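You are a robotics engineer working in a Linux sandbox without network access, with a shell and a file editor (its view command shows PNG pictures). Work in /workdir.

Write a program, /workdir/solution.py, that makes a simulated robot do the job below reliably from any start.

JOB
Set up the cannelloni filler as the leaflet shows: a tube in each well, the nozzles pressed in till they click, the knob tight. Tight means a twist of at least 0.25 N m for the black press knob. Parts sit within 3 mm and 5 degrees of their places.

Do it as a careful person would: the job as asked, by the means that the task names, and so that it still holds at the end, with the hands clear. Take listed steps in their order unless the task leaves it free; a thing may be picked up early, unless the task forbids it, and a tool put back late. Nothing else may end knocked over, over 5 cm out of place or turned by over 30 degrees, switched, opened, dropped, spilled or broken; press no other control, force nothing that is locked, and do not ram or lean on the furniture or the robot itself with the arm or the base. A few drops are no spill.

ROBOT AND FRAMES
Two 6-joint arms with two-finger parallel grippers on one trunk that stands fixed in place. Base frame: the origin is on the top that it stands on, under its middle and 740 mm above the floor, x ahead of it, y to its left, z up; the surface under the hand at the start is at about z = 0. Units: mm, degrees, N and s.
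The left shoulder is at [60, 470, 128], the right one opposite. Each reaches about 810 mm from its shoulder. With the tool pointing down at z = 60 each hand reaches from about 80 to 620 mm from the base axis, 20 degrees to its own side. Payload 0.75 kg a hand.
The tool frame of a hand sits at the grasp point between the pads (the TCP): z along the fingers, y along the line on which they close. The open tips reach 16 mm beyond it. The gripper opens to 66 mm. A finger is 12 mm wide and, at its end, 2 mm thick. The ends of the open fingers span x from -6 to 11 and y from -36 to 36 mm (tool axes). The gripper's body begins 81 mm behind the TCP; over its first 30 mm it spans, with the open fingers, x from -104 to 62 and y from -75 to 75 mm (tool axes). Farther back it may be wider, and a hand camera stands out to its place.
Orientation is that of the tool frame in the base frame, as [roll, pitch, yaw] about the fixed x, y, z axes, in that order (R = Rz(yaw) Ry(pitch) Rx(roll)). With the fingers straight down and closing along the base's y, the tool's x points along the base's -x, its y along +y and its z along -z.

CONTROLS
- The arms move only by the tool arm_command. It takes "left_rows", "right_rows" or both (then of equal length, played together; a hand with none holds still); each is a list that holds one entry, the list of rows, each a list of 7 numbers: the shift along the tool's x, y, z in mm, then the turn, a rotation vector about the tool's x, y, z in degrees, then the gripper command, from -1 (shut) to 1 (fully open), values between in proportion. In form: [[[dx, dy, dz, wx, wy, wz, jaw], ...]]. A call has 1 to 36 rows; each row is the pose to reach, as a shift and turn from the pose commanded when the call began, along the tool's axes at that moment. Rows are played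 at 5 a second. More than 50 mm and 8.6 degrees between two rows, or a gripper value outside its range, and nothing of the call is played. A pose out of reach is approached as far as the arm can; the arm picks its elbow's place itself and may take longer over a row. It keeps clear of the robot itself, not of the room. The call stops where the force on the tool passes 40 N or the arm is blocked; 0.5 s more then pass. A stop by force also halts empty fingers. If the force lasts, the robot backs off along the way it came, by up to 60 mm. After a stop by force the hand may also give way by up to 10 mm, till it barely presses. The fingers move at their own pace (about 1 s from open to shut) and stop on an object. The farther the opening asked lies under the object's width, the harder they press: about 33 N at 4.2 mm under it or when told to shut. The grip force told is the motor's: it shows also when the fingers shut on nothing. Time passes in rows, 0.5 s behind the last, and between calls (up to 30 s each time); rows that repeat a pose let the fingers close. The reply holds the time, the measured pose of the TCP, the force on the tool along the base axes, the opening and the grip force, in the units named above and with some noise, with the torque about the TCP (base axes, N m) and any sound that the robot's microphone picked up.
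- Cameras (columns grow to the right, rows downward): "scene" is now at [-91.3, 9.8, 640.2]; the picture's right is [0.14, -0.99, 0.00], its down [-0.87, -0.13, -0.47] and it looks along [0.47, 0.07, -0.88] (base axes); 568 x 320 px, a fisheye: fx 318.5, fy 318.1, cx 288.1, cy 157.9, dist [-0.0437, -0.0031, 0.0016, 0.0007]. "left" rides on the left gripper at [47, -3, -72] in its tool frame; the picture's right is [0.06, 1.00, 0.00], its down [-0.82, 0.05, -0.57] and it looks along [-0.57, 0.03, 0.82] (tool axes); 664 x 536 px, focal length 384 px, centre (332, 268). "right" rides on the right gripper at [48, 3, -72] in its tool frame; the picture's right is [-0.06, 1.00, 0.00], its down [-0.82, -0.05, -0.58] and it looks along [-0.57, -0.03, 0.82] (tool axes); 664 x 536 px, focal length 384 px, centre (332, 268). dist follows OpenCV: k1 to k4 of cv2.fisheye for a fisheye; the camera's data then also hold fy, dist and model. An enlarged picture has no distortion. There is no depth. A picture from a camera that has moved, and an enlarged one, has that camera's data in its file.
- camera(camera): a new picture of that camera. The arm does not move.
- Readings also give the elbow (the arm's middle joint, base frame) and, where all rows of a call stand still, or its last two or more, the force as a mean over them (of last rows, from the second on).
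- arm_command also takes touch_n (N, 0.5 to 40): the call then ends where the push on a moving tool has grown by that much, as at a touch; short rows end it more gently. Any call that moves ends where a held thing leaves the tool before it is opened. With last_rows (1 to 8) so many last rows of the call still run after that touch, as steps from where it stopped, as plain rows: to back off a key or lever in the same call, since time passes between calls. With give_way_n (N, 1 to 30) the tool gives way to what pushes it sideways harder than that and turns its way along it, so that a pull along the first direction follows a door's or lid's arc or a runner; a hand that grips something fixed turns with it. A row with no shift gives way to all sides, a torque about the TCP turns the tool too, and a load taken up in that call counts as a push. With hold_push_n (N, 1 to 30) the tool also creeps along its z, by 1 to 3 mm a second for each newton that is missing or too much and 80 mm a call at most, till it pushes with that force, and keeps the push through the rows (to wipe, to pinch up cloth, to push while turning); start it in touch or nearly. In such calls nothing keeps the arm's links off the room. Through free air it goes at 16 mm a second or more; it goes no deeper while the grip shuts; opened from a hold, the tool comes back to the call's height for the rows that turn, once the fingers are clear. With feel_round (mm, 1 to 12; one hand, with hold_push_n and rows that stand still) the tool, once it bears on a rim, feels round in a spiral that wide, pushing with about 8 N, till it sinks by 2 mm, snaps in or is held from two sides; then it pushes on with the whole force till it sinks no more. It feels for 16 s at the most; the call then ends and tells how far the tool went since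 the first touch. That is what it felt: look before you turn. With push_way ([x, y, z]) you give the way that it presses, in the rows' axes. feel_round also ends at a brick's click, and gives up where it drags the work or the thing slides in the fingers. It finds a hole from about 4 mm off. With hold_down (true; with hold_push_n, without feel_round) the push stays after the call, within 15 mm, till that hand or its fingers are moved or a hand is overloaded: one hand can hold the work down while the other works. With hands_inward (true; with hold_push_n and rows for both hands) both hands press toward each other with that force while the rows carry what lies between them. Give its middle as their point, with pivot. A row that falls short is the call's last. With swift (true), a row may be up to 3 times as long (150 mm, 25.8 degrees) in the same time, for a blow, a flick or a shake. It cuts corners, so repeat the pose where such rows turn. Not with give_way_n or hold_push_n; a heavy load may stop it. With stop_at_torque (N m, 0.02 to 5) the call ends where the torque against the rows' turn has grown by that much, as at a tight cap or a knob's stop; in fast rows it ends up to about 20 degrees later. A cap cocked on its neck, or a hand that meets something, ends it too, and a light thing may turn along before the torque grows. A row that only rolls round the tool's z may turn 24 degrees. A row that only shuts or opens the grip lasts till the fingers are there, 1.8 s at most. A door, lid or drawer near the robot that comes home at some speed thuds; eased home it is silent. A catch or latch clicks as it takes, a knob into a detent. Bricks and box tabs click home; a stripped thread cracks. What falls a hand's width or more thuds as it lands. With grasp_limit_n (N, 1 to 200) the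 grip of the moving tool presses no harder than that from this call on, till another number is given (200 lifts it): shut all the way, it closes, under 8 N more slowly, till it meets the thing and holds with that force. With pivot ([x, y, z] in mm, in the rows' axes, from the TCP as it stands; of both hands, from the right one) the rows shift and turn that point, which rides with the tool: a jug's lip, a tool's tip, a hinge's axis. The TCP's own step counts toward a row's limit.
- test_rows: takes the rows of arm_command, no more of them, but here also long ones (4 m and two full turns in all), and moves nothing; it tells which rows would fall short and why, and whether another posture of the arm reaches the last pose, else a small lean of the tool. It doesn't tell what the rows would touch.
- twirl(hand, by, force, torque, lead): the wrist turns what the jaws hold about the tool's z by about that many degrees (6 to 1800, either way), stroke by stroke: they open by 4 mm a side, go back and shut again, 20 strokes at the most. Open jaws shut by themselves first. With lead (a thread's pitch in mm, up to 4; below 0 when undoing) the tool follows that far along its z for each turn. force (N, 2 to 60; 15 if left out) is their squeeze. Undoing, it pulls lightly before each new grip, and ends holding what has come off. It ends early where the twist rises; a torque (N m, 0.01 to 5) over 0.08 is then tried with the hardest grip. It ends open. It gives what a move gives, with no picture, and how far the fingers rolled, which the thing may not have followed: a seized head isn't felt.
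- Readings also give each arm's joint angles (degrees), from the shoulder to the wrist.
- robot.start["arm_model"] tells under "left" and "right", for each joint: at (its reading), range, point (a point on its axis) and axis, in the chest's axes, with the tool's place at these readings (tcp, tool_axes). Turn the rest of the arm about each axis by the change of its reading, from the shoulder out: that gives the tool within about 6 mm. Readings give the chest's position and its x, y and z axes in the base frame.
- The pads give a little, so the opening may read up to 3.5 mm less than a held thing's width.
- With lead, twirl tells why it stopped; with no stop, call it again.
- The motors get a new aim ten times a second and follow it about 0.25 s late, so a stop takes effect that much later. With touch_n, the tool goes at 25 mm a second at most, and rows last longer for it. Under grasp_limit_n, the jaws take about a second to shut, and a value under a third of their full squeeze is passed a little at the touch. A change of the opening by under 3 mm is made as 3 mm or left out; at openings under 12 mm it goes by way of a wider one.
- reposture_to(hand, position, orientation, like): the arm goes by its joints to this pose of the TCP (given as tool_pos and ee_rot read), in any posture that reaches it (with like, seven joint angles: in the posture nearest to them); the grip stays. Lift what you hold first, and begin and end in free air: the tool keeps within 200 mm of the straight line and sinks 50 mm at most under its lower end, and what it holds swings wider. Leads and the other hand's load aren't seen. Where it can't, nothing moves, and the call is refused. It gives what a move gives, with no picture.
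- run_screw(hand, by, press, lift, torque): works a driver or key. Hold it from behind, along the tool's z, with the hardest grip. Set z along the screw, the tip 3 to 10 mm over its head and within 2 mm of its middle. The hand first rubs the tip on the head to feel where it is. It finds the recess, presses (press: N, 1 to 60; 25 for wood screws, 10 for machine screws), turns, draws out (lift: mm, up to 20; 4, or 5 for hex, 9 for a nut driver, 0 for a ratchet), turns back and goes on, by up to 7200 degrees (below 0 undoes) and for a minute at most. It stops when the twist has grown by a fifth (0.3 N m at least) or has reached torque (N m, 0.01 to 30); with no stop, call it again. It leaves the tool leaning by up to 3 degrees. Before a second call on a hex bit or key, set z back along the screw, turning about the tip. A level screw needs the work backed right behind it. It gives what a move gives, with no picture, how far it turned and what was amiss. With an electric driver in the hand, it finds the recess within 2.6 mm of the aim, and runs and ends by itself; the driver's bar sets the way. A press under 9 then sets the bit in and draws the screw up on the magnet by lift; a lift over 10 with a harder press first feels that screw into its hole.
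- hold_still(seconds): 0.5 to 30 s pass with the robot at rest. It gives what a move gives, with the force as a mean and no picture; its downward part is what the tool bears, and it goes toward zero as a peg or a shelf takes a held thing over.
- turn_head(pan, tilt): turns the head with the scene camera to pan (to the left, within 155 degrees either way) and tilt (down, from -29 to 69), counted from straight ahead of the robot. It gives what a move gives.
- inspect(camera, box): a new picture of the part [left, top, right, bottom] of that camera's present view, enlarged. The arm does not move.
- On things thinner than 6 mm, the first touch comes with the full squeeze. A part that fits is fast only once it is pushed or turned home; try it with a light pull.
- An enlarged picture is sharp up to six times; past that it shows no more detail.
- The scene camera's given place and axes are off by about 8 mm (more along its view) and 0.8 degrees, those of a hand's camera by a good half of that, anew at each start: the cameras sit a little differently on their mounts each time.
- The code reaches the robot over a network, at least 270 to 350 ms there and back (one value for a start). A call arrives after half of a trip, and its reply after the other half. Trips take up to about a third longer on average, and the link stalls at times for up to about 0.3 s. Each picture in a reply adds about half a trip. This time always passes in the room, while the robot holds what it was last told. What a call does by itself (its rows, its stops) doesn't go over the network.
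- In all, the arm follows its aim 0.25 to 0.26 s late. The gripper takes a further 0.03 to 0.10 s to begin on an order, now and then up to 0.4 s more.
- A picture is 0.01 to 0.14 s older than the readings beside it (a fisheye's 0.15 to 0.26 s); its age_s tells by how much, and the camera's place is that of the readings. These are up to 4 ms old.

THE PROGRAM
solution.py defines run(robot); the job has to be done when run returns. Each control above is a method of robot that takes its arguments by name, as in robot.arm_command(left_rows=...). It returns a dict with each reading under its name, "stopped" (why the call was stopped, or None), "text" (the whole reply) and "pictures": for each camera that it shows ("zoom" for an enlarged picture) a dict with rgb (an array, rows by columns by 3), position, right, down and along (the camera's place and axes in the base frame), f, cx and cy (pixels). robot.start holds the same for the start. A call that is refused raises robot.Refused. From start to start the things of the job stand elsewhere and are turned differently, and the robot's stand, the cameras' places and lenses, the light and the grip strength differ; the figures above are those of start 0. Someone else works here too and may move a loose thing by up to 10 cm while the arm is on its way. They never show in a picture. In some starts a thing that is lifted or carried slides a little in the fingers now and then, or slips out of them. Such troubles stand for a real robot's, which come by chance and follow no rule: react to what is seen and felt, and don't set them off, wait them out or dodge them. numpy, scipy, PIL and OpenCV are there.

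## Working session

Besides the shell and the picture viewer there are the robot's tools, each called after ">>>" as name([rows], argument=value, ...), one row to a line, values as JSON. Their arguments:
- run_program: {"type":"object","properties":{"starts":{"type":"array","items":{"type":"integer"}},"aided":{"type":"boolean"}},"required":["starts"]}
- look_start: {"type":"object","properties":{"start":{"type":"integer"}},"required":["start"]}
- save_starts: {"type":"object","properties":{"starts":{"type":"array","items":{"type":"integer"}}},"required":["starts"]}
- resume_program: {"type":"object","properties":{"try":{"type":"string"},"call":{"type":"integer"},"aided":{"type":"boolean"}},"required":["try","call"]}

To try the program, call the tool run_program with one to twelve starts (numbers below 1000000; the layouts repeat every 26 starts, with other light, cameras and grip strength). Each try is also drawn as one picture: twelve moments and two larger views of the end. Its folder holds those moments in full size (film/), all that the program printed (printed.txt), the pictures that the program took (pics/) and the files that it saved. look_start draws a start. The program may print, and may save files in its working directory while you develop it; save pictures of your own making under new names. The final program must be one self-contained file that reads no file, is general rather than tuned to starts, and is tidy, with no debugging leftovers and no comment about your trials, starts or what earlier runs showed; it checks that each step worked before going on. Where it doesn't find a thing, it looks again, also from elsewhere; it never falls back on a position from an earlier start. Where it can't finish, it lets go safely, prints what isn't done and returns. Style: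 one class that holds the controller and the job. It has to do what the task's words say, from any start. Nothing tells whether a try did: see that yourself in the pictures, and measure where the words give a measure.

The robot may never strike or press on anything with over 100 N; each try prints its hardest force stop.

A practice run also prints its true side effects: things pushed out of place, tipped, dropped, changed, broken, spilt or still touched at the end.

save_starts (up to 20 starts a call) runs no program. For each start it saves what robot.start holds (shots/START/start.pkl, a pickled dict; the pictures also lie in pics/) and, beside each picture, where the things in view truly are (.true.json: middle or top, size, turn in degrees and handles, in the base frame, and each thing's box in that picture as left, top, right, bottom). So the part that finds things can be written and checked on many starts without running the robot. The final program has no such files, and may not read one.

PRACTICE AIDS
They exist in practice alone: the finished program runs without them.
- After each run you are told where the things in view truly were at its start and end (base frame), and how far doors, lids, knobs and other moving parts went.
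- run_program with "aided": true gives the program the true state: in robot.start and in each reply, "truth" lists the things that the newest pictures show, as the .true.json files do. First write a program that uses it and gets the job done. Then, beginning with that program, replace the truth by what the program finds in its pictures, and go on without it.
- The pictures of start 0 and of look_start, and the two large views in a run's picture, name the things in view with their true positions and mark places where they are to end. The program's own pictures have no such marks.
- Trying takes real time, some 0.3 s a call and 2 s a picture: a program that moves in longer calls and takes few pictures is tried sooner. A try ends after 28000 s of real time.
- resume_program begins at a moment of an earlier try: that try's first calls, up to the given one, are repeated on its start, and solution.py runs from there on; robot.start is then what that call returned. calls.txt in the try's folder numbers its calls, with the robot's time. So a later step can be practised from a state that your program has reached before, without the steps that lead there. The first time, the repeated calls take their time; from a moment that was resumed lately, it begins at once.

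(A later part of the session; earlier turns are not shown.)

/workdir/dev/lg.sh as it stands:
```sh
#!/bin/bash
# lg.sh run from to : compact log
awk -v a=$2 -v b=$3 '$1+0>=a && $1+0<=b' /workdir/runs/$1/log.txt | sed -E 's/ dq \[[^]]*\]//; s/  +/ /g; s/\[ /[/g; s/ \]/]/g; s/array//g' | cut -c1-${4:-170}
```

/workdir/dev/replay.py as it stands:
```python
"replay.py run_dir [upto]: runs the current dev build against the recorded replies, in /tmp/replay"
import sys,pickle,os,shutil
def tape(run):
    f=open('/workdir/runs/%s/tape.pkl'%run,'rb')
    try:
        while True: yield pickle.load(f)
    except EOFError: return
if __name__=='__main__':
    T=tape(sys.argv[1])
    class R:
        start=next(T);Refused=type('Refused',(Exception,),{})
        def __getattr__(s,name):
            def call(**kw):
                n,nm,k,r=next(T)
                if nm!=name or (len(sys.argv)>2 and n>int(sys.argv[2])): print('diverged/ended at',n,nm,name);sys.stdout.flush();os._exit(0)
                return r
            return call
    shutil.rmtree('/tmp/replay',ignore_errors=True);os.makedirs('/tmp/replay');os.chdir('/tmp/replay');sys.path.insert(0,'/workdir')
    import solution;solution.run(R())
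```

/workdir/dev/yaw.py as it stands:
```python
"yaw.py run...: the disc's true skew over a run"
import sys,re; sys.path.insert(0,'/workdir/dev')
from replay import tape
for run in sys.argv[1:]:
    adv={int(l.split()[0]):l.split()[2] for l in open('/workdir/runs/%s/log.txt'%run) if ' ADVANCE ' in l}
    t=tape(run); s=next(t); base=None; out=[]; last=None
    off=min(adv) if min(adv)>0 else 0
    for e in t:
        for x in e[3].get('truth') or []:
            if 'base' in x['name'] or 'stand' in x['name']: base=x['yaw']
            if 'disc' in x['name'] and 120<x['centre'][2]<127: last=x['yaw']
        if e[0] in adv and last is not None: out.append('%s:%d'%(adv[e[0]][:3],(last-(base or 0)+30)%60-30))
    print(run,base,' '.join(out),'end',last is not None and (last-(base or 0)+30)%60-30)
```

>>> run_program(starts=[1,2,4,6,7,8,9,12], aided=true)

```text
start 1: the program ran to its end; ended at 1506 s after 679 calls; force stops 0; side effects: none; picture: runs/023_start1/film.png
truly, at the start (base frame, mm): cannelloni tube middle [79.0, -54.0, 45.0], turned 173.0 degrees; cannelloni tube middle [312.0, 338.0, 45.0], turned -42.0 degrees; cannelloni tube middle [156.0, 302.0, 45.0], turned -57.0 degrees; cannelloni tube middle [461.0, 287.0, 45.0], turned -176.0 degrees; cannelloni tube middle [255.0, 75.0, 45.0], turned -121.0 degrees; cannelloni tube middle [283.0, 155.0, 45.0], turned -162.0 degrees; black spacer sleeve middle [467.0, -11.0, 48.0], turned 44.0 degrees; white nozzle disc middle [418.0, 157.0, 15.0], turned -90.0 degrees; clear barrel middle [303.0, -600.0, 28.0], turned 115.0 degrees; blue piston middle [413.0, -285.0, 20.0], turned -157.0 degrees; red nozzle middle [164.0, 10.0, 10.0], turned 86.0 degrees; red nozzle middle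 [162.0, -381.0, 10.0], turned 85.0 degrees; red nozzle middle [80.0, -199.0, 10.0], turned -80.0 degrees; red nozzle middle [356.0, -413.0, 10.0], turned 116.0 degrees; red nozzle middle [131.0, -136.0, 10.0], turned 156.0 degrees; red nozzle middle [136.0, -203.0, 10.0], turned -64.0 degrees
truly, at the end (base frame, mm): cannelloni tube middle [282.0, -65.0, 59.0], turned -28.0 degrees; cannelloni tube middle [325.0, -41.0, 59.0], turned 27.0 degrees; cannelloni tube middle [282.0, -116.0, 59.0], turned 109.0 degrees; cannelloni tube middle [325.0, -139.0, 59.0], turned -127.0 degrees; cannelloni tube middle [369.0, -66.0, 59.0], turned -122.0 degrees; black spacer sleeve middle [324.0, -90.0, 62.0], turned 73.0 degrees; white nozzle disc middle [325.0, -90.0, 125.0], turned 151.0 degrees; clear barrel middle [326.0, -91.0, 145.0], turned 16.0 degrees; blue piston middle [413.0, -285.0, 20.0], turned -157.0 degrees; red nozzle middle [324.0, -40.0, 111.0], turned 88.0 degrees; red nozzle middle [281.0, -66.0, 111.0], turned 113.0 degrees; red nozzle middle [368.0, -65.0, 111.0], turned 81.0 degrees; red nozzle middle [325.0, -140.0, 111.0], turned -68.0 degrees; red nozzle middle [282.0, -116.0, 111.0], turned -160.0 degrees; red nozzle middle [368.0, -115.0, 111.0], turned -41.0 degrees; black press knob middle [542.0, -473.0, 10.0], turned -31.0 degrees
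[258] Setback: the right arm does not reach so far.
[314] Setback: the right arm does not reach so far.
[401] Setback: the barrel is not in its place.
[432] Setback: the barrel is not in its place.
[460] Setback: the barrel is not in its place.
[466] Setback: the barrel is not where it was.
[501] Setback: no way to take a barrel.
[536] Setback: no way to take a barrel.
[571] Setback: no way to take a barrel.
[608] Setback: no way to take a barrel.
[643] Setback: no way to take a barrel.
[678] Setback: no way to take a barrel.
[679] Not done: 1 barrel, 1 piston, 1 knob, tightening.
[679] placed 14 cpu 198 wall 1988

start 2: the program ran to its end; ended at 1377 s after 637 calls; force stops 0; side effects: none; picture: runs/023_start2/film.png
truly, at the start (base frame, mm): cannelloni tube middle [421.0, 455.0, 45.0], turned -173.0 degrees; cannelloni tube middle [187.0, 211.0, 45.0], turned -168.0 degrees; cannelloni tube middle [360.0, 436.0, 45.0], turned 127.0 degrees; cannelloni tube middle [268.0, 380.0, 45.0], turned 0.0 degrees; cannelloni tube middle [278.0, 536.0, 45.0], turned -109.0 degrees; cannelloni tube middle [280.0, 180.0, 45.0], turned 109.0 degrees; black spacer sleeve middle [486.0, 53.0, 48.0], turned 136.0 degrees; white nozzle disc middle [471.0, 255.0, 15.0], turned -82.0 degrees; blue piston middle [441.0, -236.0, 20.0], turned -85.0 degrees; red nozzle middle [107.0, 11.0, 10.0], turned 170.0 degrees; red nozzle middle [194.0, -41.0, 10.0], turned -30.0 degrees; red nozzle middle [156.0, 64.0, 10.0], turned -66.0 degrees; red nozzle middle [150.0, -113.0, 10.0], turned -2.0 degrees; red nozzle middle [463.0, -114.0, 10.0], turned 68.0 degrees; red nozzle middle [97.0, -192.0, 10.0], turned 11.0 degrees; black press knob middle [112.0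, -248.0, 10.0], turned 4.0 degrees
truly, at the end (base frame, mm): cannelloni tube middle [325.0, -41.0, 59.0], turned 59.0 degrees; cannelloni tube middle [281.0, 35.0, 59.0], turned 100.0 degrees; cannelloni tube middle [282.0, -13.0, 59.0], turned 92.0 degrees; white nozzle disc middle [325.0, 10.0, 125.0], turned -90.0 degrees; clear barrel middle [325.0, 10.0, 145.0], turned -34.0 degrees; blue piston middle [324.0, 10.0, 160.0], turned 15.0 degrees; red nozzle middle [325.0, -40.0, 111.0], turned -70.0 degrees; red nozzle middle [282.0, -15.0, 111.0], turned -160.0 degrees; red nozzle middle [368.0, -15.0, 111.0], turned -44.0 degrees; black press knob middle [325.0, 10.0, 189.0], turned -174.0 degrees; nozzle block middle [265.0, -190.0, 17.0], turned -90.0 degrees
[391] Setback: the barrel is not in its place.
[419] Setback: the barrel is not in its place.
[452] Setback: the barrel is not in its place.
[477] Setback: the barrel is not in its place.
[637] The filler is set up.
[637] placed 17 cpu 89 wall 2477

start 4: the program ran to its end; ended at 1407 s after 655 calls; force stops 1, the hardest at 54 N; side effects: none; picture: runs/023_start4/film.png
truly, at the start (base frame, mm): cannelloni tube middle [128.0, 173.0, 45.0], turned -30.0 degrees; cannelloni tube middle [397.0, 416.0, 45.0], turned 9.0 degrees; cannelloni tube middle [191.0, 478.0, 45.0], turned 30.0 degrees; cannelloni tube middle [216.0, 388.0, 45.0], turned 91.0 degrees; cannelloni tube middle [447.0, 135.0, 45.0], turned 174.0 degrees; cannelloni tube middle [194.0, 229.0, 45.0], turned -132.0 degrees; black spacer sleeve middle [265.0, 400.0, 48.0], turned -96.0 degrees; white nozzle disc middle [445.0, 245.0, 15.0], turned -90.0 degrees; clear barrel middle [295.0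, -464.0, 28.0], turned -41.0 degrees; blue piston middle [431.0, -262.0, 20.0], turned -74.0 degrees; red nozzle middle [177.0, 130.0, 10.0], turned -107.0 degrees; red nozzle middle [135.0, -184.0, 10.0], turned -95.0 degrees; red nozzle middle [386.0, -126.0, 10.0], turned -98.0 degrees; red nozzle middle [157.0, -107.0, 10.0], turned -55.0 degrees; red nozzle middle [459.0, 51.0, 10.0], turned 149.0 degrees; red nozzle middle [500.0, -57.0, 10.0], turned 98.0 degrees
truly, at the end (base frame, mm): cannelloni tube middle [325.0, 60.0, 59.0], turned -20.0 degrees; cannelloni tube middle [281.0, 36.0, 59.0], turned 166.0 degrees; cannelloni tube middle [324.0, -41.0, 59.0], turned -84.0 degrees; cannelloni tube middle [283.0, -15.0, 59.0], turned -4.0 degrees; white nozzle disc middle [325.0, 10.0, 125.0], turned -90.0 degrees; clear barrel middle [324.0, 8.0, 145.0], turned 176.0 degrees; blue piston middle [431.0, -262.0, 20.0], turned -74.0 degrees; red nozzle middle [325.0, 60.0, 111.0], turned 62.0 degrees; red nozzle middle [368.0, 34.0, 111.0], turned 61.0 degrees; red nozzle middle [281.0, 35.0, 111.0], turned 34.0 degrees; red nozzle middle [368.0, -16.0, 111.0], turned -13.0 degrees; red nozzle middle [281.0, -15.0, 111.0], turned -152.0 degrees; red nozzle middle [324.0, -40.0, 111.0], turned -65.0 degrees; black press knob middle [540.0, -417.0, 10.0], turned 92.0 degrees; nozzle block middle [265.0, -190.0, 17.0], turned -90.0 degrees
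[349] Setback: the fingers missed the nozzle.
[421] Setback: the barrel is not in its place.
[450] Setback: the barrel is not in its place.
[480] Setback: the barrel is not in its place.
[509] Setback: the barrel is not in its place.
[536] Setback: the barrel is not in its place.
[563] Setback: the barrel is not in its place.
[588] Setback: the barrel is not in its place.
[620] Setback: the barrel is not in its place.
[648] Setback: the barrel is not in its place.
[653] Setback: the left arm was stopped: stopped in row 21 (left hand): the force on the tool passed its limit at 54 N (the readings are from after the stop
[655] Not done: 1 barrel, 1 piston, 1 knob, tightening.
[655] placed 14 cpu 109 wall 2191

start 6: the program ran to its end; ended at 1379 s after 623 calls; force stops 0; side effects: none; picture: runs/023_start6/film.png
truly, at the start (base frame, mm): cannelloni tube middle [245.0, 228.0, 45.0], turned -26.0 degrees; cannelloni tube middle [115.0, -116.0, 45.0], turned 5.0 degrees; cannelloni tube middle [249.0, 293.0, 45.0], turned -150.0 degrees; cannelloni tube middle [378.0, 56.0, 45.0], turned 100.0 degrees; cannelloni tube middle [299.0, 114.0, 45.0], turned -50.0 degrees; cannelloni tube middle [490.0, -4.0, 45.0], turned 131.0 degrees; black spacer sleeve middle [418.0, 125.0, 48.0], turned -109.0 degrees; white nozzle disc middle [492.0, 279.0, 15.0], turned -7.0 degrees; clear barrel middle [320.0, -525.0, 28.0], turned -163.0 degrees; blue piston middle [443.0, -277.0, 20.0], turned 77.0 degrees; red nozzle middle [85.0, -247.0, 10.0], turned -164.0 degrees; red nozzle middle [259.0, 48.0, 10.0], turned -26.0 degrees; red nozzle middle [189.0, -114.0, 10.0], turned -172.0 degrees; red nozzle middle [463.0, -104.0, 10.0], turned 148.0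 degrees; red nozzle middle [136.0, -332.0, 10.0], turned -161.0 degrees; red nozzle middle [469.0, -442.0, 10.0], turned 31.0 degrees
truly, at the end (base frame, mm): cannelloni tube middle [281.0, -65.0, 59.0], turned 8.0 degrees; cannelloni tube middle [282.0, -115.0, 59.0], turned -45.0 degrees; cannelloni tube middle [369.0, -115.0, 59.0], turned -144.0 degrees; cannelloni tube middle [325.0, -41.0, 59.0], turned 58.0 degrees; white nozzle disc middle [325.0, -90.0, 125.0], turned 30.0 degrees; clear barrel middle [325.0, -89.0, 145.0], turned 162.0 degrees; blue piston middle [443.0, -277.0, 20.0], turned 77.0 degrees; red nozzle middle [325.0, -140.0, 111.0], turned -52.0 degrees; red nozzle middle [368.0, -114.0, 111.0], turned -62.0 degrees; red nozzle middle [368.0, -64.0, 111.0], turned 137.0 degrees; red nozzle middle [325.0, -40.0, 111.0], turned 120.0 degrees; red nozzle middle [282.0, -115.0, 111.0], turned -150.0 degrees; red nozzle middle [281.0, -65.0, 111.0], turned 142.0 degrees; black press knob middle [603.0, -380.0, 10.0], turned -156.0 degrees; nozzle block middle [265.0, -290.0, 17.0], turned -90.0 degrees; filler foot middle [325.0, -90.0, 99.0], turned -90.0 degrees
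[375] Setback: the barrel is not where it was.
[410] Setback: the barrel is not in its place.
[435] Setback: the barrel is not in its place.
[461] Setback: the barrel is not in its place.
[487] Setback: the barrel is not in its place.
[513] Setback: the barrel is not in its place.
[540] Setback: the barrel is not in its place.
[568] Setback: the barrel is not in its place.
[595] Setback: the barrel is not in its place.
[622] Setback: the barrel is not in its place.
[623] Not done: 1 barrel, 1 piston, 1 knob, tightening.
[623] placed 14 cpu 96 wall 2211

start 7: the program ran to its end; ended at 1536 s after 633 calls; force stops 0; side effects: none; picture: runs/023_start7/film.png
truly, at the start (base frame, mm): cannelloni tube middle [370.0, 54.0, 45.0], turned 155.0 degrees; cannelloni tube middle [200.0, 58.0, 45.0], turned -161.0 degrees; cannelloni tube middle [176.0, 325.0, 45.0], turned -84.0 degrees; cannelloni tube middle [214.0, 276.0, 45.0], turned 113.0 degrees; cannelloni tube middle [406.0, 280.0, 45.0], turned -42.0 degrees; cannelloni tube middle [197.0, 225.0, 45.0], turned -160.0 degrees; black spacer sleeve middle [438.0, 106.0, 48.0], turned 65.0 degrees; white nozzle disc middle [560.0, 250.0, 15.0], turned -78.0 degrees; clear barrel middle [341.0, -482.0, 28.0], turned -34.0 degrees; blue piston middle [444.0, -290.0, 20.0], turned -85.0 degrees; red nozzle middle [466.0, -49.0, 10.0], turned -43.0 degrees; red nozzle middle [69.0, -326.0, 10.0], turned 37.0 degrees; red nozzle middle [508.0, -467.0, 10.0], turned 93.0 degrees; red nozzle middle [479.0, -153.0, 10.0], turned 116.0 degrees; red nozzle middle [196.0, -127.0, 10.0], turned 8.0 degrees; red nozzle middle [264.0, 49.0, 10.0], turned 178.0 degrees
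truly, at the end (base frame, mm): cannelloni tube middle [369.0, -115.0, 59.0], turned -138.0 degrees; cannelloni tube middle [325.0, -39.0, 59.0], turned 86.0 degrees; cannelloni tube middle [280.0, -115.0, 59.0], turned -122.0 degrees; cannelloni tube middle [281.0, -66.0, 59.0], turned -99.0 degrees; white nozzle disc middle [325.0, -89.0, 125.0], turned -150.0 degrees; clear barrel middle [278.0, -118.0, 149.0], turned 121.0 degrees; blue piston middle [444.0, -290.0, 20.0], turned -85.0 degrees; red nozzle middle [368.0, -64.0, 112.0], turned 70.0 degrees; red nozzle middle [325.0, -39.0, 112.0], turned 74.0 degrees; red nozzle middle [325.0, -139.0, 111.0], turned -88.0 degrees; red nozzle middle [282.0, -64.0, 111.0], turned 145.0 degrees; red nozzle middle [369.0, -114.0, 112.0], turned -50.0 degrees; red nozzle middle [282.0, -114.0, 111.0], turned -160.0 degrees; black press knob middle [575.0, -416.0, 10.0], turned -138.0 degrees; nozzle block middle [265.0, -290.0, 17.0], turned -90.0 degrees; filler foot middle [325.0, -90.0, 99.0], turned -90.0 degrees
[396] Setback: the barrel is not in its place.
[422] Setback: the barrel is not in its place.
[449] Setback: the barrel is not in its place.
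[476] Setback: the barrel is not in its place.
[506] Setback: the barrel is not in its place.
[533] Setback: the barrel is not in its place.
[543] Setback: the right arm was stopped: stopped in row 14 (right hand): the held thing left the tool; the commanded pose is now the measured one.
[583] Setback: no way to take a barrel.
[592] Setback: the barrel is not where it was.
[632] Setback: no way to take a barrel.
[633] Not done: 1 barrel, 1 piston, 1 knob, tightening.
[633] placed 14 cpu 137 wall 2207

start 8: the program ran to its end; ended at 1732 s after 651 calls; force stops 0; side effects: none; picture: runs/023_start8/film.png
truly, at the start (base frame, mm): cannelloni tube middle [355.0, 375.0, 45.0], turned 64.0 degrees; cannelloni tube middle [412.0, 474.0, 45.0], turned 98.0 degrees; cannelloni tube middle [44.0, 236.0, 45.0], turned 160.0 degrees; cannelloni tube middle [266.0, 426.0, 45.0], turned 133.0 degrees; cannelloni tube middle [272.0, 140.0, 45.0], turned 142.0 degrees; cannelloni tube middle [455.0, 375.0, 45.0], turned -23.0 degrees; black spacer sleeve middle [272.0, 190.0, 48.0], turned -96.0 degrees; white nozzle disc middle [433.0, 234.0, 15.0], turned -91.0 degrees; clear barrel middle [236.0, -397.0, 28.0], turned 17.0 degrees; blue piston middle [443.0, -174.0, 20.0], turned -91.0 degrees; red nozzle middle [124.0, -31.0, 10.0], turned -172.0 degrees; red nozzle middle [484.0, 14.0, 10.0], turned 76.0 degrees; red nozzle middle [480.0, -293.0, 10.0], turned -7.0 degrees; red nozzle middle [168.0, -126.0, 10.0], turned -67.0 degrees; red nozzle middle [390.0, -298.0, 10.0], turned -110.0 degrees; red nozzle middle [378.0, -383.0, 10.0], turned -161.0 degrees
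truly, at the end (base frame, mm): cannelloni tube middle [326.0, -42.0, 59.0], turned -164.0 degrees; cannelloni tube middle [282.0, 34.0, 59.0], turned -49.0 degrees; cannelloni tube middle [280.0, -16.0, 59.0], turned -127.0 degrees; white nozzle disc middle [325.0, 10.0, 125.0], turned -90.0 degrees; clear barrel middle [327.0, 11.0, 145.0], turned -90.0 degrees; blue piston middle [443.0, -174.0, 20.0], turned -91.0 degrees; red nozzle middle [282.0, 35.0, 111.0], turned 131.0 degrees; red nozzle middle [325.0, 60.0, 111.0], turned 46.0 degrees; red nozzle middle [326.0, -40.0, 111.0], turned -70.0 degrees; red nozzle middle [369.0, 35.0, 111.0], turned 27.0 degrees; red nozzle middle [369.0, -15.0, 111.0], turned -49.0 degrees; red nozzle middle [282.0, -15.0, 111.0], turned -146.0 degrees; black press knob middle [526.0, -362.0, 10.0], turned -64.0 degrees; nozzle block middle [265.0, -190.0, 17.0], turned -90.0 degrees
[382] Setback: the barrel is not in its place.
[408] Setback: the barrel is not in its place.
[431] Setback: the barrel is not in its place.
[462] Setback: the barrel is not in its place.
[477] Setback: the right arm was stopped: stopped in row 9 (right hand): the held thing left the tool; the commanded pose is now the measured one.
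[514] Setback: the barrel is not where it was.
[547] Setback: no free way for the left arm.
[581] Setback: no free way for the left arm.
[615] Setback: no free way for the left arm.
[649] Setback: no free way for the left arm.
[651] Not done: 1 barrel, 1 piston, 1 knob, tightening.
[651] placed 14 cpu 190 wall 2175

start 9: the program ran to its end; ended at 1327 s after 634 calls; force stops 0; side effects: none; picture: runs/023_start9/film.png
truly, at the start (base frame, mm): cannelloni tube middle [149.0, 290.0, 45.0], turned 4.0 degrees; cannelloni tube middle [355.0, 120.0, 45.0], turned 91.0 degrees; cannelloni tube middle [208.0, 383.0, 45.0], turned 158.0 degrees; cannelloni tube middle [74.0, 313.0, 45.0], turned -174.0 degrees; cannelloni tube middle [306.0, 125.0, 45.0], turned 43.0 degrees; cannelloni tube middle [82.0, 12.0, 45.0], turned -153.0 degrees; black spacer sleeve middle [148.0, 146.0, 48.0], turned 107.0 degrees; white nozzle disc middle [407.0, 322.0, 15.0], turned -156.0 degrees; clear barrel middle [251.0, -502.0, 28.0], turned -43.0 degrees; blue piston middle [384.0, -248.0, 20.0], turned -88.0 degrees; red nozzle middle [36.0, -303.0, 10.0], turned -146.0 degrees; red nozzle middle [245.0, -363.0, 10.0], turned -58.0 degrees; red nozzle middle [117.0, -350.0, 10.0], turned -55.0 degrees; red nozzle middle [89.0, -100.0, 10.0], turned -106.0 degrees; red nozzle middle [431.0, -6.0, 10.0], turned -97.0 degrees; red nozzle middle [288.0, -227.0, 10.0], turned -88.0 degrees
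truly, at the end (base frame, mm): cannelloni tube middle [231.0, -15.0, 59.0], turned 94.0 degrees; cannelloni tube middle [319.0, -16.0, 59.0], turned 106.0 degrees; cannelloni tube middle [275.0, 9.0, 59.0], turned -57.0 degrees; cannelloni tube middle [231.0, -65.0, 59.0], turned 72.0 degrees; white nozzle disc middle [275.0, -40.0, 125.0], turned -149.0 degrees; clear barrel middle [275.0, -42.0, 145.0], turned 136.0 degrees; blue piston middle [384.0, -248.0, 20.0], turned -88.0 degrees; red nozzle middle [276.0, -90.0, 111.0], turned -59.0 degrees; red nozzle middle [232.0, -66.0, 111.0], turned -127.0 degrees; red nozzle middle [319.0, -65.0, 111.0], turned -64.0 degrees; red nozzle middle [318.0, -15.0, 111.0], turned 15.0 degrees; red nozzle middle [274.0, 10.0, 111.0], turned 69.0 degrees; red nozzle middle [231.0, -16.0, 111.0], turned 114.0 degrees; black press knob middle [415.0, -105.0, 10.0], turned -79.0 degrees; nozzle block middle [215.0, -240.0, 17.0], turned -90.0 degrees
[403] Setback: the barrel is not in its place.
[427] Setback: the barrel is not in its place.
[454] Setback: the barrel is not in its place.
[480] Setback: the barrel is not in its place.
[508] Setback: the barrel is not in its place.
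[534] Setback: the barrel is not in its place.
[559] Setback: the barrel is not in its place.
[583] Setback: the barrel is not in its place.
[608] Setback: the barrel is not in its place.
[633] Setback: the barrel is not in its place.
[634] Not done: 1 barrel, 1 piston, 1 knob, tightening.
[634] placed 14 cpu 94 wall 2013

start 12: the program ran to its end; ended at 1780 s after 809 calls; force stops 0; side effects: none; picture: runs/023_start12/film.png
truly, at the start (base frame, mm): cannelloni tube middle [175.0, 151.0, 45.0], turned 114.0 degrees; cannelloni tube middle [269.0, 71.0, 45.0], turned -174.0 degrees; cannelloni tube middle [244.0, 225.0, 45.0], turned -79.0 degrees; cannelloni tube middle [118.0, 355.0, 45.0], turned 170.0 degrees; cannelloni tube middle [104.0, 39.0, 45.0], turned -144.0 degrees; cannelloni tube middle [328.0, 135.0, 45.0], turned -163.0 degrees; black spacer sleeve middle [312.0, 241.0, 48.0], turned -135.0 degrees; white nozzle disc middle [482.0, 259.0, 15.0], turned 9.0 degrees; clear barrel middle [250.0, -526.0, 28.0], turned -63.0 degrees; blue piston middle [405.0, -292.0, 20.0], turned -90.0 degrees; red nozzle middle [102.0, -166.0, 10.0], turned -60.0 degrees; red nozzle middle [204.0, 35.0, 10.0], turned 111.0 degrees; red nozzle middle [57.0, -333.0, 10.0], turned -168.0 degrees; red nozzle middle [189.0, -326.0, 10.0], turned 96.0 degrees; red nozzle middle [114.0, -280.0, 10.0], turned -168.0 degrees; red nozzle middle [84.0, -107.0, 10.0], turned 7.0 degrees
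truly, at the end (base frame, mm): cannelloni tube middle [231.0, -115.0, 59.0], turned -139.0 degrees; cannelloni tube middle [231.0, -65.0, 59.0], turned 7.0 degrees; cannelloni tube middle [276.0, -40.0, 59.0], turned -151.0 degrees; white nozzle disc middle [275.0, -89.0, 125.0], turned -89.0 degrees; clear barrel middle [275.0, -88.0, 145.0], turned 16.0 degrees; blue piston middle [275.0, -89.0, 160.0], turned 122.0 degrees; red nozzle middle [318.0, -64.0, 111.0], turned 45.0 degrees; red nozzle middle [276.0, -139.0, 111.0], turned -68.0 degrees; red nozzle middle [231.0, -65.0, 111.0], turned 129.0 degrees; red nozzle middle [274.0, -39.0, 111.0], turned 108.0 degrees; red nozzle middle [319.0, -114.0, 111.0], turned -50.0 degrees; red nozzle middle [232.0, -115.0, 111.0], turned 162.0 degrees; black press knob middle [275.0, -89.0, 189.0], turned -39.0 degrees; nozzle block middle [261.0, -290.0, 17.0], turned -94.0 degrees; leaflet middle [584.0, -91.0, 133.0], turned -90.0 degrees; filler foot middle [275.0, -89.0, 99.0], turned -90.0 degrees
[284] Setback: the nozzle is not where it was.
[466] Setback: the barrel is not in its place.
[495] Setback: the barrel is not in its place.
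[522] Setback: the barrel is not in its place.
[549] Setback: the barrel is not in its place.
[579] Setback: the barrel is not in its place.
[605] Setback: the barrel is not in its place.
[630] Setback: the barrel is not in its place.
[809] The filler is set up.
[809] placed 17 cpu 109 wall 3111
```

```bash
cd /workdir && bash dev/lg.sh 023_start9 380 404 170; python dev/yaw.py 023_start9 023_start2 023_start12 023_start4 023_start6 023_start8 023_start1 023_start7
```

```text
380 fit refit barrel share 0.96 n 100 [3.7 -7.3 -2.1 -0.5 -0.5 -1.3]
381 pick/glide r 4 pad [320.4 -481.6 65.8] err [-1.3 -0.1 0.2] F [1.2 0.9 3.9] w 26.5 0.0
382 pick/glide r 6 pad [321.1 -477. 39.5] err [0.9 0.3 -0.5] F [-0.1 -1.2 3.3] w 26.5 0.0
383 settle/nudge r 3 pad [319.5 -476.5 38.7] err [-0.6 0.9 -0.8] F [6. -0.8 0.9] w 26.5 0.0
384 settle/nudge r 3 pad [320.1 -476.9 39.8] err [0. 0.5 -0.1] F [0. -0.5 -2.9] w 26.5 0.1
385 pick/set_jaws r 3 pad [320.1 -477.4 39.9] err [-0. -0.5 0.1] F [1.2 -0.8 0.7] w 1.8 29.0
386 lift/glide r 6 pad [318.1 -479.8 63.6] err [-2.1 -2.9 -1.3] F [-0.4 0.6 -5.5] w 1.8 28.7
387 fit measure_grip barrel share 0.94 n 32 [1. 0.3 0.1 -0.1 0.2 0.2]
389 travel/cross r 43 pad [291.8 -103.6 248.1] err [-0.4 0.8 -2.8] F [4.7 9.2 2.9] w 1.8 29.1
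390 fit measure_grip barrel share 0.97 n 34 [-0.1 0.1 0.2 -0.3 0. -0.1]
390 fit measure_disc disc share 0.92 n 325 [-0.8 -1.3 -1.1 0. 0.1 -0.1]
391 put/glide r 10 pad [293.3 -107.1 172.9] err [1.3 -1.2 1.9] F [0.3 -0.3 1.2] w 1.8 29.2
392 settle/nudge r 3 pad [292.1 -105.5 171.9] err [-0.2 0.2 0.7] F [-3.1 -4.7 -1.5] w 1.8 29.0
393 lower/nudge r 6 pad [292.4 -103.7 160.7] err [-0.1 1. 1.1] F [0.2 0.9 3.4] w 1.8 28.9
394 lower/wiggle r 23 pad [292.5 -103.8 160.] err [0. 0.9 0.4] F [-3.5 -6.4 -1.5] w 1.8 29.1
395 lower/nudge r 3 pad [292.6 -103.6 159.9] err [0.1 1.1 0.8] F [-4. -6.9 -0.2] w 1.8 28.4
396 fit measure_grip barrel share 1.00 n 22 [-0.1 0.2 -0.2 0.1 -0. -0.]
397 fit measure_disc disc share 0.92 n 89 [-0.5 -0.5 -0.8 -0.1 0.1 1.3]
397 skew 1.3
397 skew 1.3
398 square/glide r 5 pad [290.8 -105.2 159.7] err [-0.3 -1.2 0.7] F [1.2 1.1 -1.4] w 1.8 29.3
399 fit measure_disc disc share 0.93 n 93 [-0.9 -1. -0.7 0. 0.1 -1.3]
399 skew -0.0
400 let_go/set_jaws r 3 pad [290.7 -105.1 159.7] err [-0.4 -1.1 0.7] F [2.9 5.8 1.8] w 12.9 0.0
401 let_go/glide r 7 pad [283.2 -105.7 201.2] err [-1. -0.7 -2.2] F [0.1 1.2 -3.4] w 12.9 0.0
402 travel/cross r 5 pad [244. -52.5 240.3] err [0.8 -0.9 0.7] F [-0.5 0.1 1.7] w 65.5 0.0
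403 fit measure_disc disc share 0.97 n 290 [-1. -0.8 -0.4 0. -0.1 -0.1]
403 fit check barrel share 0.90 n 112 [-1.1 -0.2 0.6 -1. 0.7 -0.]
403 skew -5.1
403 SETBACK Setback: the barrel is not in its place.
403 RECOVER Setback: the barrel is not in its place.
404 park/cross r 33 pad [386.2 -421.7 287.1] err [0.5 0.1 -0.1] F [7.3 1.4 3.3] w 65.5 0.0
023_start9 None noz:-30 noz:-29 noz:29 noz:-30 noz:-29 noz:-29 noz:-30 noz:-30 bar:-30 bar:-30 bar:-30 bar:-30 bar:-30 bar:-30 bar:-29 bar:-30 bar:-29 bar:-30 end -29.0
023_start2 None noz:-30 noz:26 noz:-29 noz:-29 noz:29 noz:-27 noz:-27 bar:-29 bar:-30 bar:-29 bar:29 bar:-30 pis:-30 kno:-30 tig:-30 end -30.0
023_start12 None noz:-30 noz:-30 noz:-30 noz:-29 noz:-29 noz:28 noz:28 noz:29 noz:29 noz:-30 noz:-30 bar:28 bar:-30 bar:-29 bar:-30 bar:-29 bar:-29 bar:-30 bar:-30 pis:-29 kno:-29 tig:-29 end -29.0
023_start4 None noz:-30 noz:-30 noz:28 noz:29 noz:-30 noz:-30 noz:-30 noz:-30 noz:-30 noz:-30 bar:27 bar:-29 bar:-30 bar:-29 bar:29 bar:29 bar:-30 bar:-30 bar:-30 bar:-30 end -30.0
023_start6 None noz:-30 noz:29 noz:-30 noz:-30 noz:29 noz:-30 bar:-30 bar:-30 bar:29 bar:29 bar:-30 bar:-30 bar:-30 bar:-30 bar:-29 bar:-30 end -30.0
023_start8 None noz:-30 noz:27 noz:28 noz:29 noz:-29 noz:-29 noz:-29 bar:-30 bar:-30 bar:29 bar:-29 bar:-30 bar:-30 bar:-30 bar:-30 bar:-30 bar:-30 end -30.0
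023_start1 None noz:-29 noz:-30 noz:-30 noz:-30 noz:28 noz:29 noz:29 noz:-30 bar:29 bar:-29 bar:-30 bar:-29 bar:-29 bar:-29 bar:-29 bar:-29 bar:-29 bar:-29 end -29.0
023_start7 None noz:-30 noz:-28 noz:-29 noz:29 noz:-30 noz:-30 noz:-30 bar:27 bar:-30 bar:-30 bar:29 bar:29 bar:-30 bar:-30 bar:-30 bar:-30 bar:-30 end -30.0
```

```bash
cd /workdir && for s in 1 2 4 6 7 8 9 12; do echo "== $s"; grep -E "fit check barrel" -B1 runs/023_start$s/log.txt | grep -v "^--" | sed -E 's/ +/ /g' | paste - - | cut -c1-170 | head -10; done
```

```text
== 1
401 fit measure_disc disc share 0.96 n 307 [-0.4 0.1 -0.3 0. 0. -0.1]	401 fit check barrel share 0.98 n 166 [-0. 0.5 1.1 0. -1.1 0. ]
432 fit measure_disc disc share 0.94 n 230 [ 0.1 -0.8 -0.5 -0.1 0.1 0. ]	432 fit check barrel share 0.88 n 128 [-0.6 1.7 0.7 0.1 -0.3 0. ]
460 fit measure_disc disc share 0.95 n 304 [-0. -0.3 -0.1 0.1 -0.1 0.2]	460 fit check barrel share 0.98 n 157 [-0. 0.6 0.8 -0.5 1.8 0. ]
== 2
391 fit measure_disc disc share 0.94 n 274 [ 0.4 -0.5 -0.4 0.2 -0. 0.1]	391 fit check barrel share 0.95 n 147 [ 0.6 -1.6 0.8 0.7 -1.3 -0. ]
419 fit measure_disc disc share 0.98 n 285 [-0.1 -0.6 -0.2 0.1 -0.1 -0. ]	419 fit check barrel share 0.88 n 135 [ 0.6 -0.2 0.8 -1.3 -0.9 -0. ]
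452 fit measure_disc disc share 0.98 n 285 [ 0.2 -0.3 -0.1 0.2 -0.1 -0. ]	452 fit check barrel share 0.96 n 132 [ 0.5 0.2 0.7 -0.3 -1.6 0. ]
477 fit measure_disc disc share 0.98 n 286 [-0.2 -1.1 -0.1 0.2 -0.1 -0.2]	477 fit check barrel share 0.96 n 136 [-0.5 0.6 0.7 0.5 -1.6 -0. ]
503 fit measure_disc disc share 0.95 n 275 [-0.5 -0.5 -0.5 0.2 -0.1 -0.2]	503 fit check barrel share 0.95 n 135 [-0.4 -0.1 0.7 1.3 -1. -0. ]
== 4
421 fit measure_disc disc share 0.96 n 292 [ 0.1 -0.7 -0.5 0. -0. 0. ]	421 fit check barrel share 0.89 n 147 [-1.4 -0.5 1. -1. -0.5 -0. ]
450 fit measure_disc disc share 0.96 n 278 [-0.2 -0.1 -0.4 -0.1 0.1 -0.1]	450 fit check barrel share 0.84 n 126 [ 0. -0.3 0.9 0.1 1.3 0. ]
480 fit measure_disc disc share 0.95 n 287 [-0.2 -0.7 -0.6 0.1 -0. 0.1]	480 fit check barrel share 0.89 n 143 [-1. -0.7 1. -0.8 -0.7 0. ]
509 fit measure_disc disc share 0.95 n 289 [-0.6 0.3 -0.8 -0.1 0. -0.1]	509 fit check barrel share 0.60 n 82 [-1.1 0.3 1. -0.5 -0.1 0. ]
509 fit check barrel share 0.55 n 87 [-5.4 1.4 2.7 0.4 8.4 0. ]	536 fit measure_disc disc share 0.97 n 289 [-0.8 0.9 -0.7 -0.1 0. -0.1]
536 fit check barrel share 0.70 n 101 [ 0.3 0.7 1. -0.6 1.4 -0. ]	536 fit check barrel share 0.53 n 77 [ 2.7 4.5 2.4 7.1 -6.2 0. ]
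563 fit measure_disc disc share 0.95 n 275 [-0.3 0.7 -0.4 -0.1 0.1 -0.2]	563 fit check barrel share 0.95 n 149 [ 0.2 0.9 0.9 0.1 1.1 -0. ]
588 fit measure_disc disc share 0.95 n 284 [ 0.4 1.1 -2. 0.1 0.1 0.2]	588 fit check barrel share 0.92 n 128 [ 0. 0.5 0.8 0.1 0.1 -0. ]
620 fit measure_disc disc share 0.96 n 291 [-0.9 0.2 -0.2 -0. 0. -0.3]	620 fit check barrel share 0.75 n 129 [ 1.2 1.2 1.1 0.4 1. -0. ]
648 fit measure_disc disc share 0.96 n 290 [-1.2 -0.8 -0.6 0.1 -0. -0. ]	648 fit check barrel share 0.53 n 100 [0.9 0.5 1.7 0. 0.1 0. ]
== 6
410 fit measure_disc disc share 0.96 n 283 [-0. 0.8 -0.9 -0. -0.1 -0. ]	410 fit check barrel share 0.91 n 105 [-1.1 -0.4 0.7 -0.1 -0.2 0. ]
435 fit measure_disc disc share 0.96 n 298 [-0.5 0.1 -0.7 0.1 -0.1 -0.3]	435 fit check barrel share 0.90 n 149 [-0.9 -0.3 1. -1.2 -0.4 -0. ]
461 fit measure_disc disc share 0.94 n 273 [-0.6 0. -0.5 -0.1 -0.1 -0.2]	461 fit check barrel share 0.91 n 126 [-1.1 0.1 0.7 -1.2 -0. -0. ]
487 fit measure_disc disc share 0.95 n 276 [ 0.3 0.1 -0.6 -0.1 -0.1 -0. ]	487 fit check barrel share 0.93 n 127 [ 0. 1.1 0.7 -0.2 -1. 0. ]
513 fit measure_disc disc share 0.97 n 274 [-0.3 -0.5 -0.6 0. -0.2 -0.2]	513 fit check barrel share 0.96 n 111 [ 0.3 -0. 0.7 -0.5 -0.9 -0. ]
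540 fit measure_disc disc share 0.97 n 286 [-0.2 -0.3 -0.9 -0.1 -0.1 0.1]	540 fit check barrel share 0.89 n 110 [-1.1 0. 0.7 -0.8 -0. 0. ]
568 fit measure_disc disc share 0.95 n 276 [-0.5 0.3 -0.6 -0.1 -0.1 -0.1]	568 fit check barrel share 0.89 n 100 [-0.3 -0. 0.7 -0.2 -0. -0. ]
595 fit measure_disc disc share 0.95 n 276 [-0.2 -0.1 -0.3 -0.1 -0.1 0.1]	595 fit check barrel share 0.84 n 121 [-0.4 -0.3 0.7 -1.1 0.8 -0. ]
622 fit measure_disc disc share 0.95 n 293 [-0. -0. -0.1 -0. -0. 0. ]	622 fit check barrel share 0.86 n 154 [ 0.1 0.8 1. -0.8 -0.4 0. ]
== 7
396 fit measure_disc disc share 0.97 n 278 [-0.2 -0.3 -0.4 -0.1 -0. 0.1]	396 fit check barrel share 0.77 n 127 [-0.4 -0.4 1.2 -0.3 -0.6 0. ]
422 fit measure_disc disc share 0.96 n 302 [ 1.5 -0. -0.3 0. 0.1 -0.1]	422 fit check barrel share 0.87 n 146 [-1. 0.5 1.1 -0.9 0.9 -0. ]
449 fit measure_disc disc share 0.97 n 286 [ 1.5 -0.3 -0.6 0.1 0.1 -0.1]	449 fit check barrel share 0.99 n 137 [ 0.4 0.5 0.8 -1.6 -0.3 -0. ]
476 fit measure_disc disc share 0.97 n 291 [ 1.8 -0.5 -0.2 0. 0.1 -0.2]	476 fit check barrel share 0.97 n 132 [-0.5 0.7 1. -0.7 -1.3 -0. ]
506 fit measure_disc disc share 0.96 n 280 [ 2.2 0.4 -0.7 0. 0.2 0.3]	506 fit check barrel share 0.93 n 143 [-0.4 -0.8 1.1 0.2 -0. -0. ]
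533 fit measure_disc disc share 0.96 n 266 [ 0.9 -0. 0.1 0.1 0. -0.1]	533 fit check barrel share 0.98 n 149 [ 0.8 0.3 0.8 -0.4 -2.1 0. ]
== 8
382 fit measure_disc disc share 0.94 n 284 [ 0.4 -0.2 -0.2 0. -0.1 0.1]	382 fit check barrel share 0.84 n 144 [-0.6 0.3 1.1 -0.5 -0.8 0. ]
408 fit measure_disc disc share 0.95 n 276 [-0.6 0.3 -0.1 -0.1 -0. -0.1]	408 fit check barrel share 0.88 n 129 [ 0.3 0.4 0.9 -0.6 1.2 -0. ]
431 fit measure_disc disc share 0.95 n 276 [-0.8 0. -0.2 -0.2 0.1 0.2]	431 fit check barrel share 0.93 n 149 [ 0.3 0.2 0.9 -0.2 1.3 0. ]
462 fit measure_disc disc share 0.98 n 287 [-0.6 -0.1 -0.3 -0.2 0.1 -0.1]	462 fit check barrel share 0.96 n 148 [ 0.7 0.1 1.1 0.9 0.8 -0. ]
== 9
403 fit measure_disc disc share 0.97 n 290 [-1. -0.8 -0.4 0. -0.1 -0.1]	403 fit check barrel share 0.90 n 112 [-1.1 -0.2 0.6 -1. 0.7 -0. ]
427 fit measure_disc disc share 0.98 n 293 [-0.3 -2. -1. 0.2 -0.1 -0.2]	427 fit check barrel share 0.96 n 108 [-0.1 0.2 0.7 0. 0. 0. ]
454 fit measure_disc disc share 0.97 n 286 [-0.4 -2. -0.9 0.2 -0.1 -0.2]	454 fit check barrel share 0.96 n 123 [ 0.4 -0.4 0.6 -1.5 -0.1 -0. ]
480 fit measure_disc disc share 0.96 n 285 [-0.4 -2.2 -0.9 0.2 -0.1 -0.2]	480 fit check barrel share 0.97 n 118 [ 1.2 0.3 0.6 -1.2 -0.8 -0. ]
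508 fit measure_disc disc share 0.97 n 286 [-0.8 -1.1 -0.8 0.1 -0.1 0. ]	508 fit check barrel share 0.94 n 104 [-0.8 -0.3 0.7 -0.1 -0.3 0. ]
534 fit measure_disc disc share 0.97 n 285 [-0.1 -2. -1. 0.1 -0.1 -0.1]	534 fit check barrel share 0.98 n 126 [ 0. -0.3 0.7 -1.5 -0.2 -0. ]
559 fit measure_disc disc share 0.97 n 287 [-0.4 -2. -0.4 0.1 -0.1 -0.2]	559 fit check barrel share 0.96 n 120 [ 0.7 -0.7 0.7 -1.3 -0.8 -0. ]
583 fit measure_disc disc share 0.96 n 281 [-0.3 -1.7 -0.7 0.2 -0.1 -0.3]	583 fit check barrel share 0.97 n 119 [ 0.1 0.7 0.7 -1. 0.9 0. ]
608 fit measure_disc disc share 0.97 n 280 [-0.5 -0.8 -0. 0.1 -0.1 0.2]	608 fit check barrel share 0.91 n 136 [-0.1 -0.9 0.9 1.3 -0.1 -0. ]
633 fit measure_disc disc share 0.96 n 283 [-0.5 -0.1 -0.1 -0.1 0.1 -0.2]	633 fit check barrel share 0.97 n 143 [ 0.1 0.9 0.8 -1.1 0.1 -0. ]
== 12
466 fit measure_disc disc share 0.95 n 300 [ 0.3 -0.7 -0.5 0. 0.1 0.1]	466 fit check barrel share 0.83 n 121 [ 0.3 -0.1 1.1 -0.7 -0.5 -0. ]
495 fit measure_disc disc share 0.96 n 300 [-0.2 -0.5 -0.3 0. 0. 0.4]	495 fit check barrel share 0.89 n 156 [-1.5 0.6 1.2 0.7 -0.6 0. ]
522 fit measure_disc disc share 0.96 n 285 [-0. -0.6 -0.7 0.1 0. 0.1]	522 fit check barrel share 0.89 n 136 [ 0.2 0.7 1. -1. -0.5 0. ]
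549 fit measure_disc disc share 0.95 n 297 [-0.4 -0.7 -0.3 0. 0.1 -0.2]	549 fit check barrel share 0.85 n 154 [-1.1 0.1 1. 0.1 -0.8 0. ]
579 fit measure_disc disc share 0.95 n 296 [-0.2 -0.6 0.2 0. 0. 0. ]	579 fit check barrel share 0.85 n 158 [-0.5 -0.8 1.2 0.6 1. 0. ]
605 fit measure_disc disc share 0.99 n 293 [ 0.5 0.6 -0.8 -0.1 0.1 -0.1]	605 fit check barrel share 0.92 n 137 [ 0.7 -0.9 0.9 0.9 -1.1 -0. ]
630 fit measure_disc disc share 0.94 n 292 [ 0. -0.2 -0.4 0. 0. 0.2]	630 fit check barrel share 0.85 n 159 [ 0. -0.7 1.2 0.9 0. 0. ]
660 fit measure_disc disc share 0.95 n 300 [-0.5 -0.7 -0.8 0. -0.1 0.1]	660 fit check barrel share 0.92 n 140 [-0.2 -1.2 1.3 0.2 -0.1 0. ]
```

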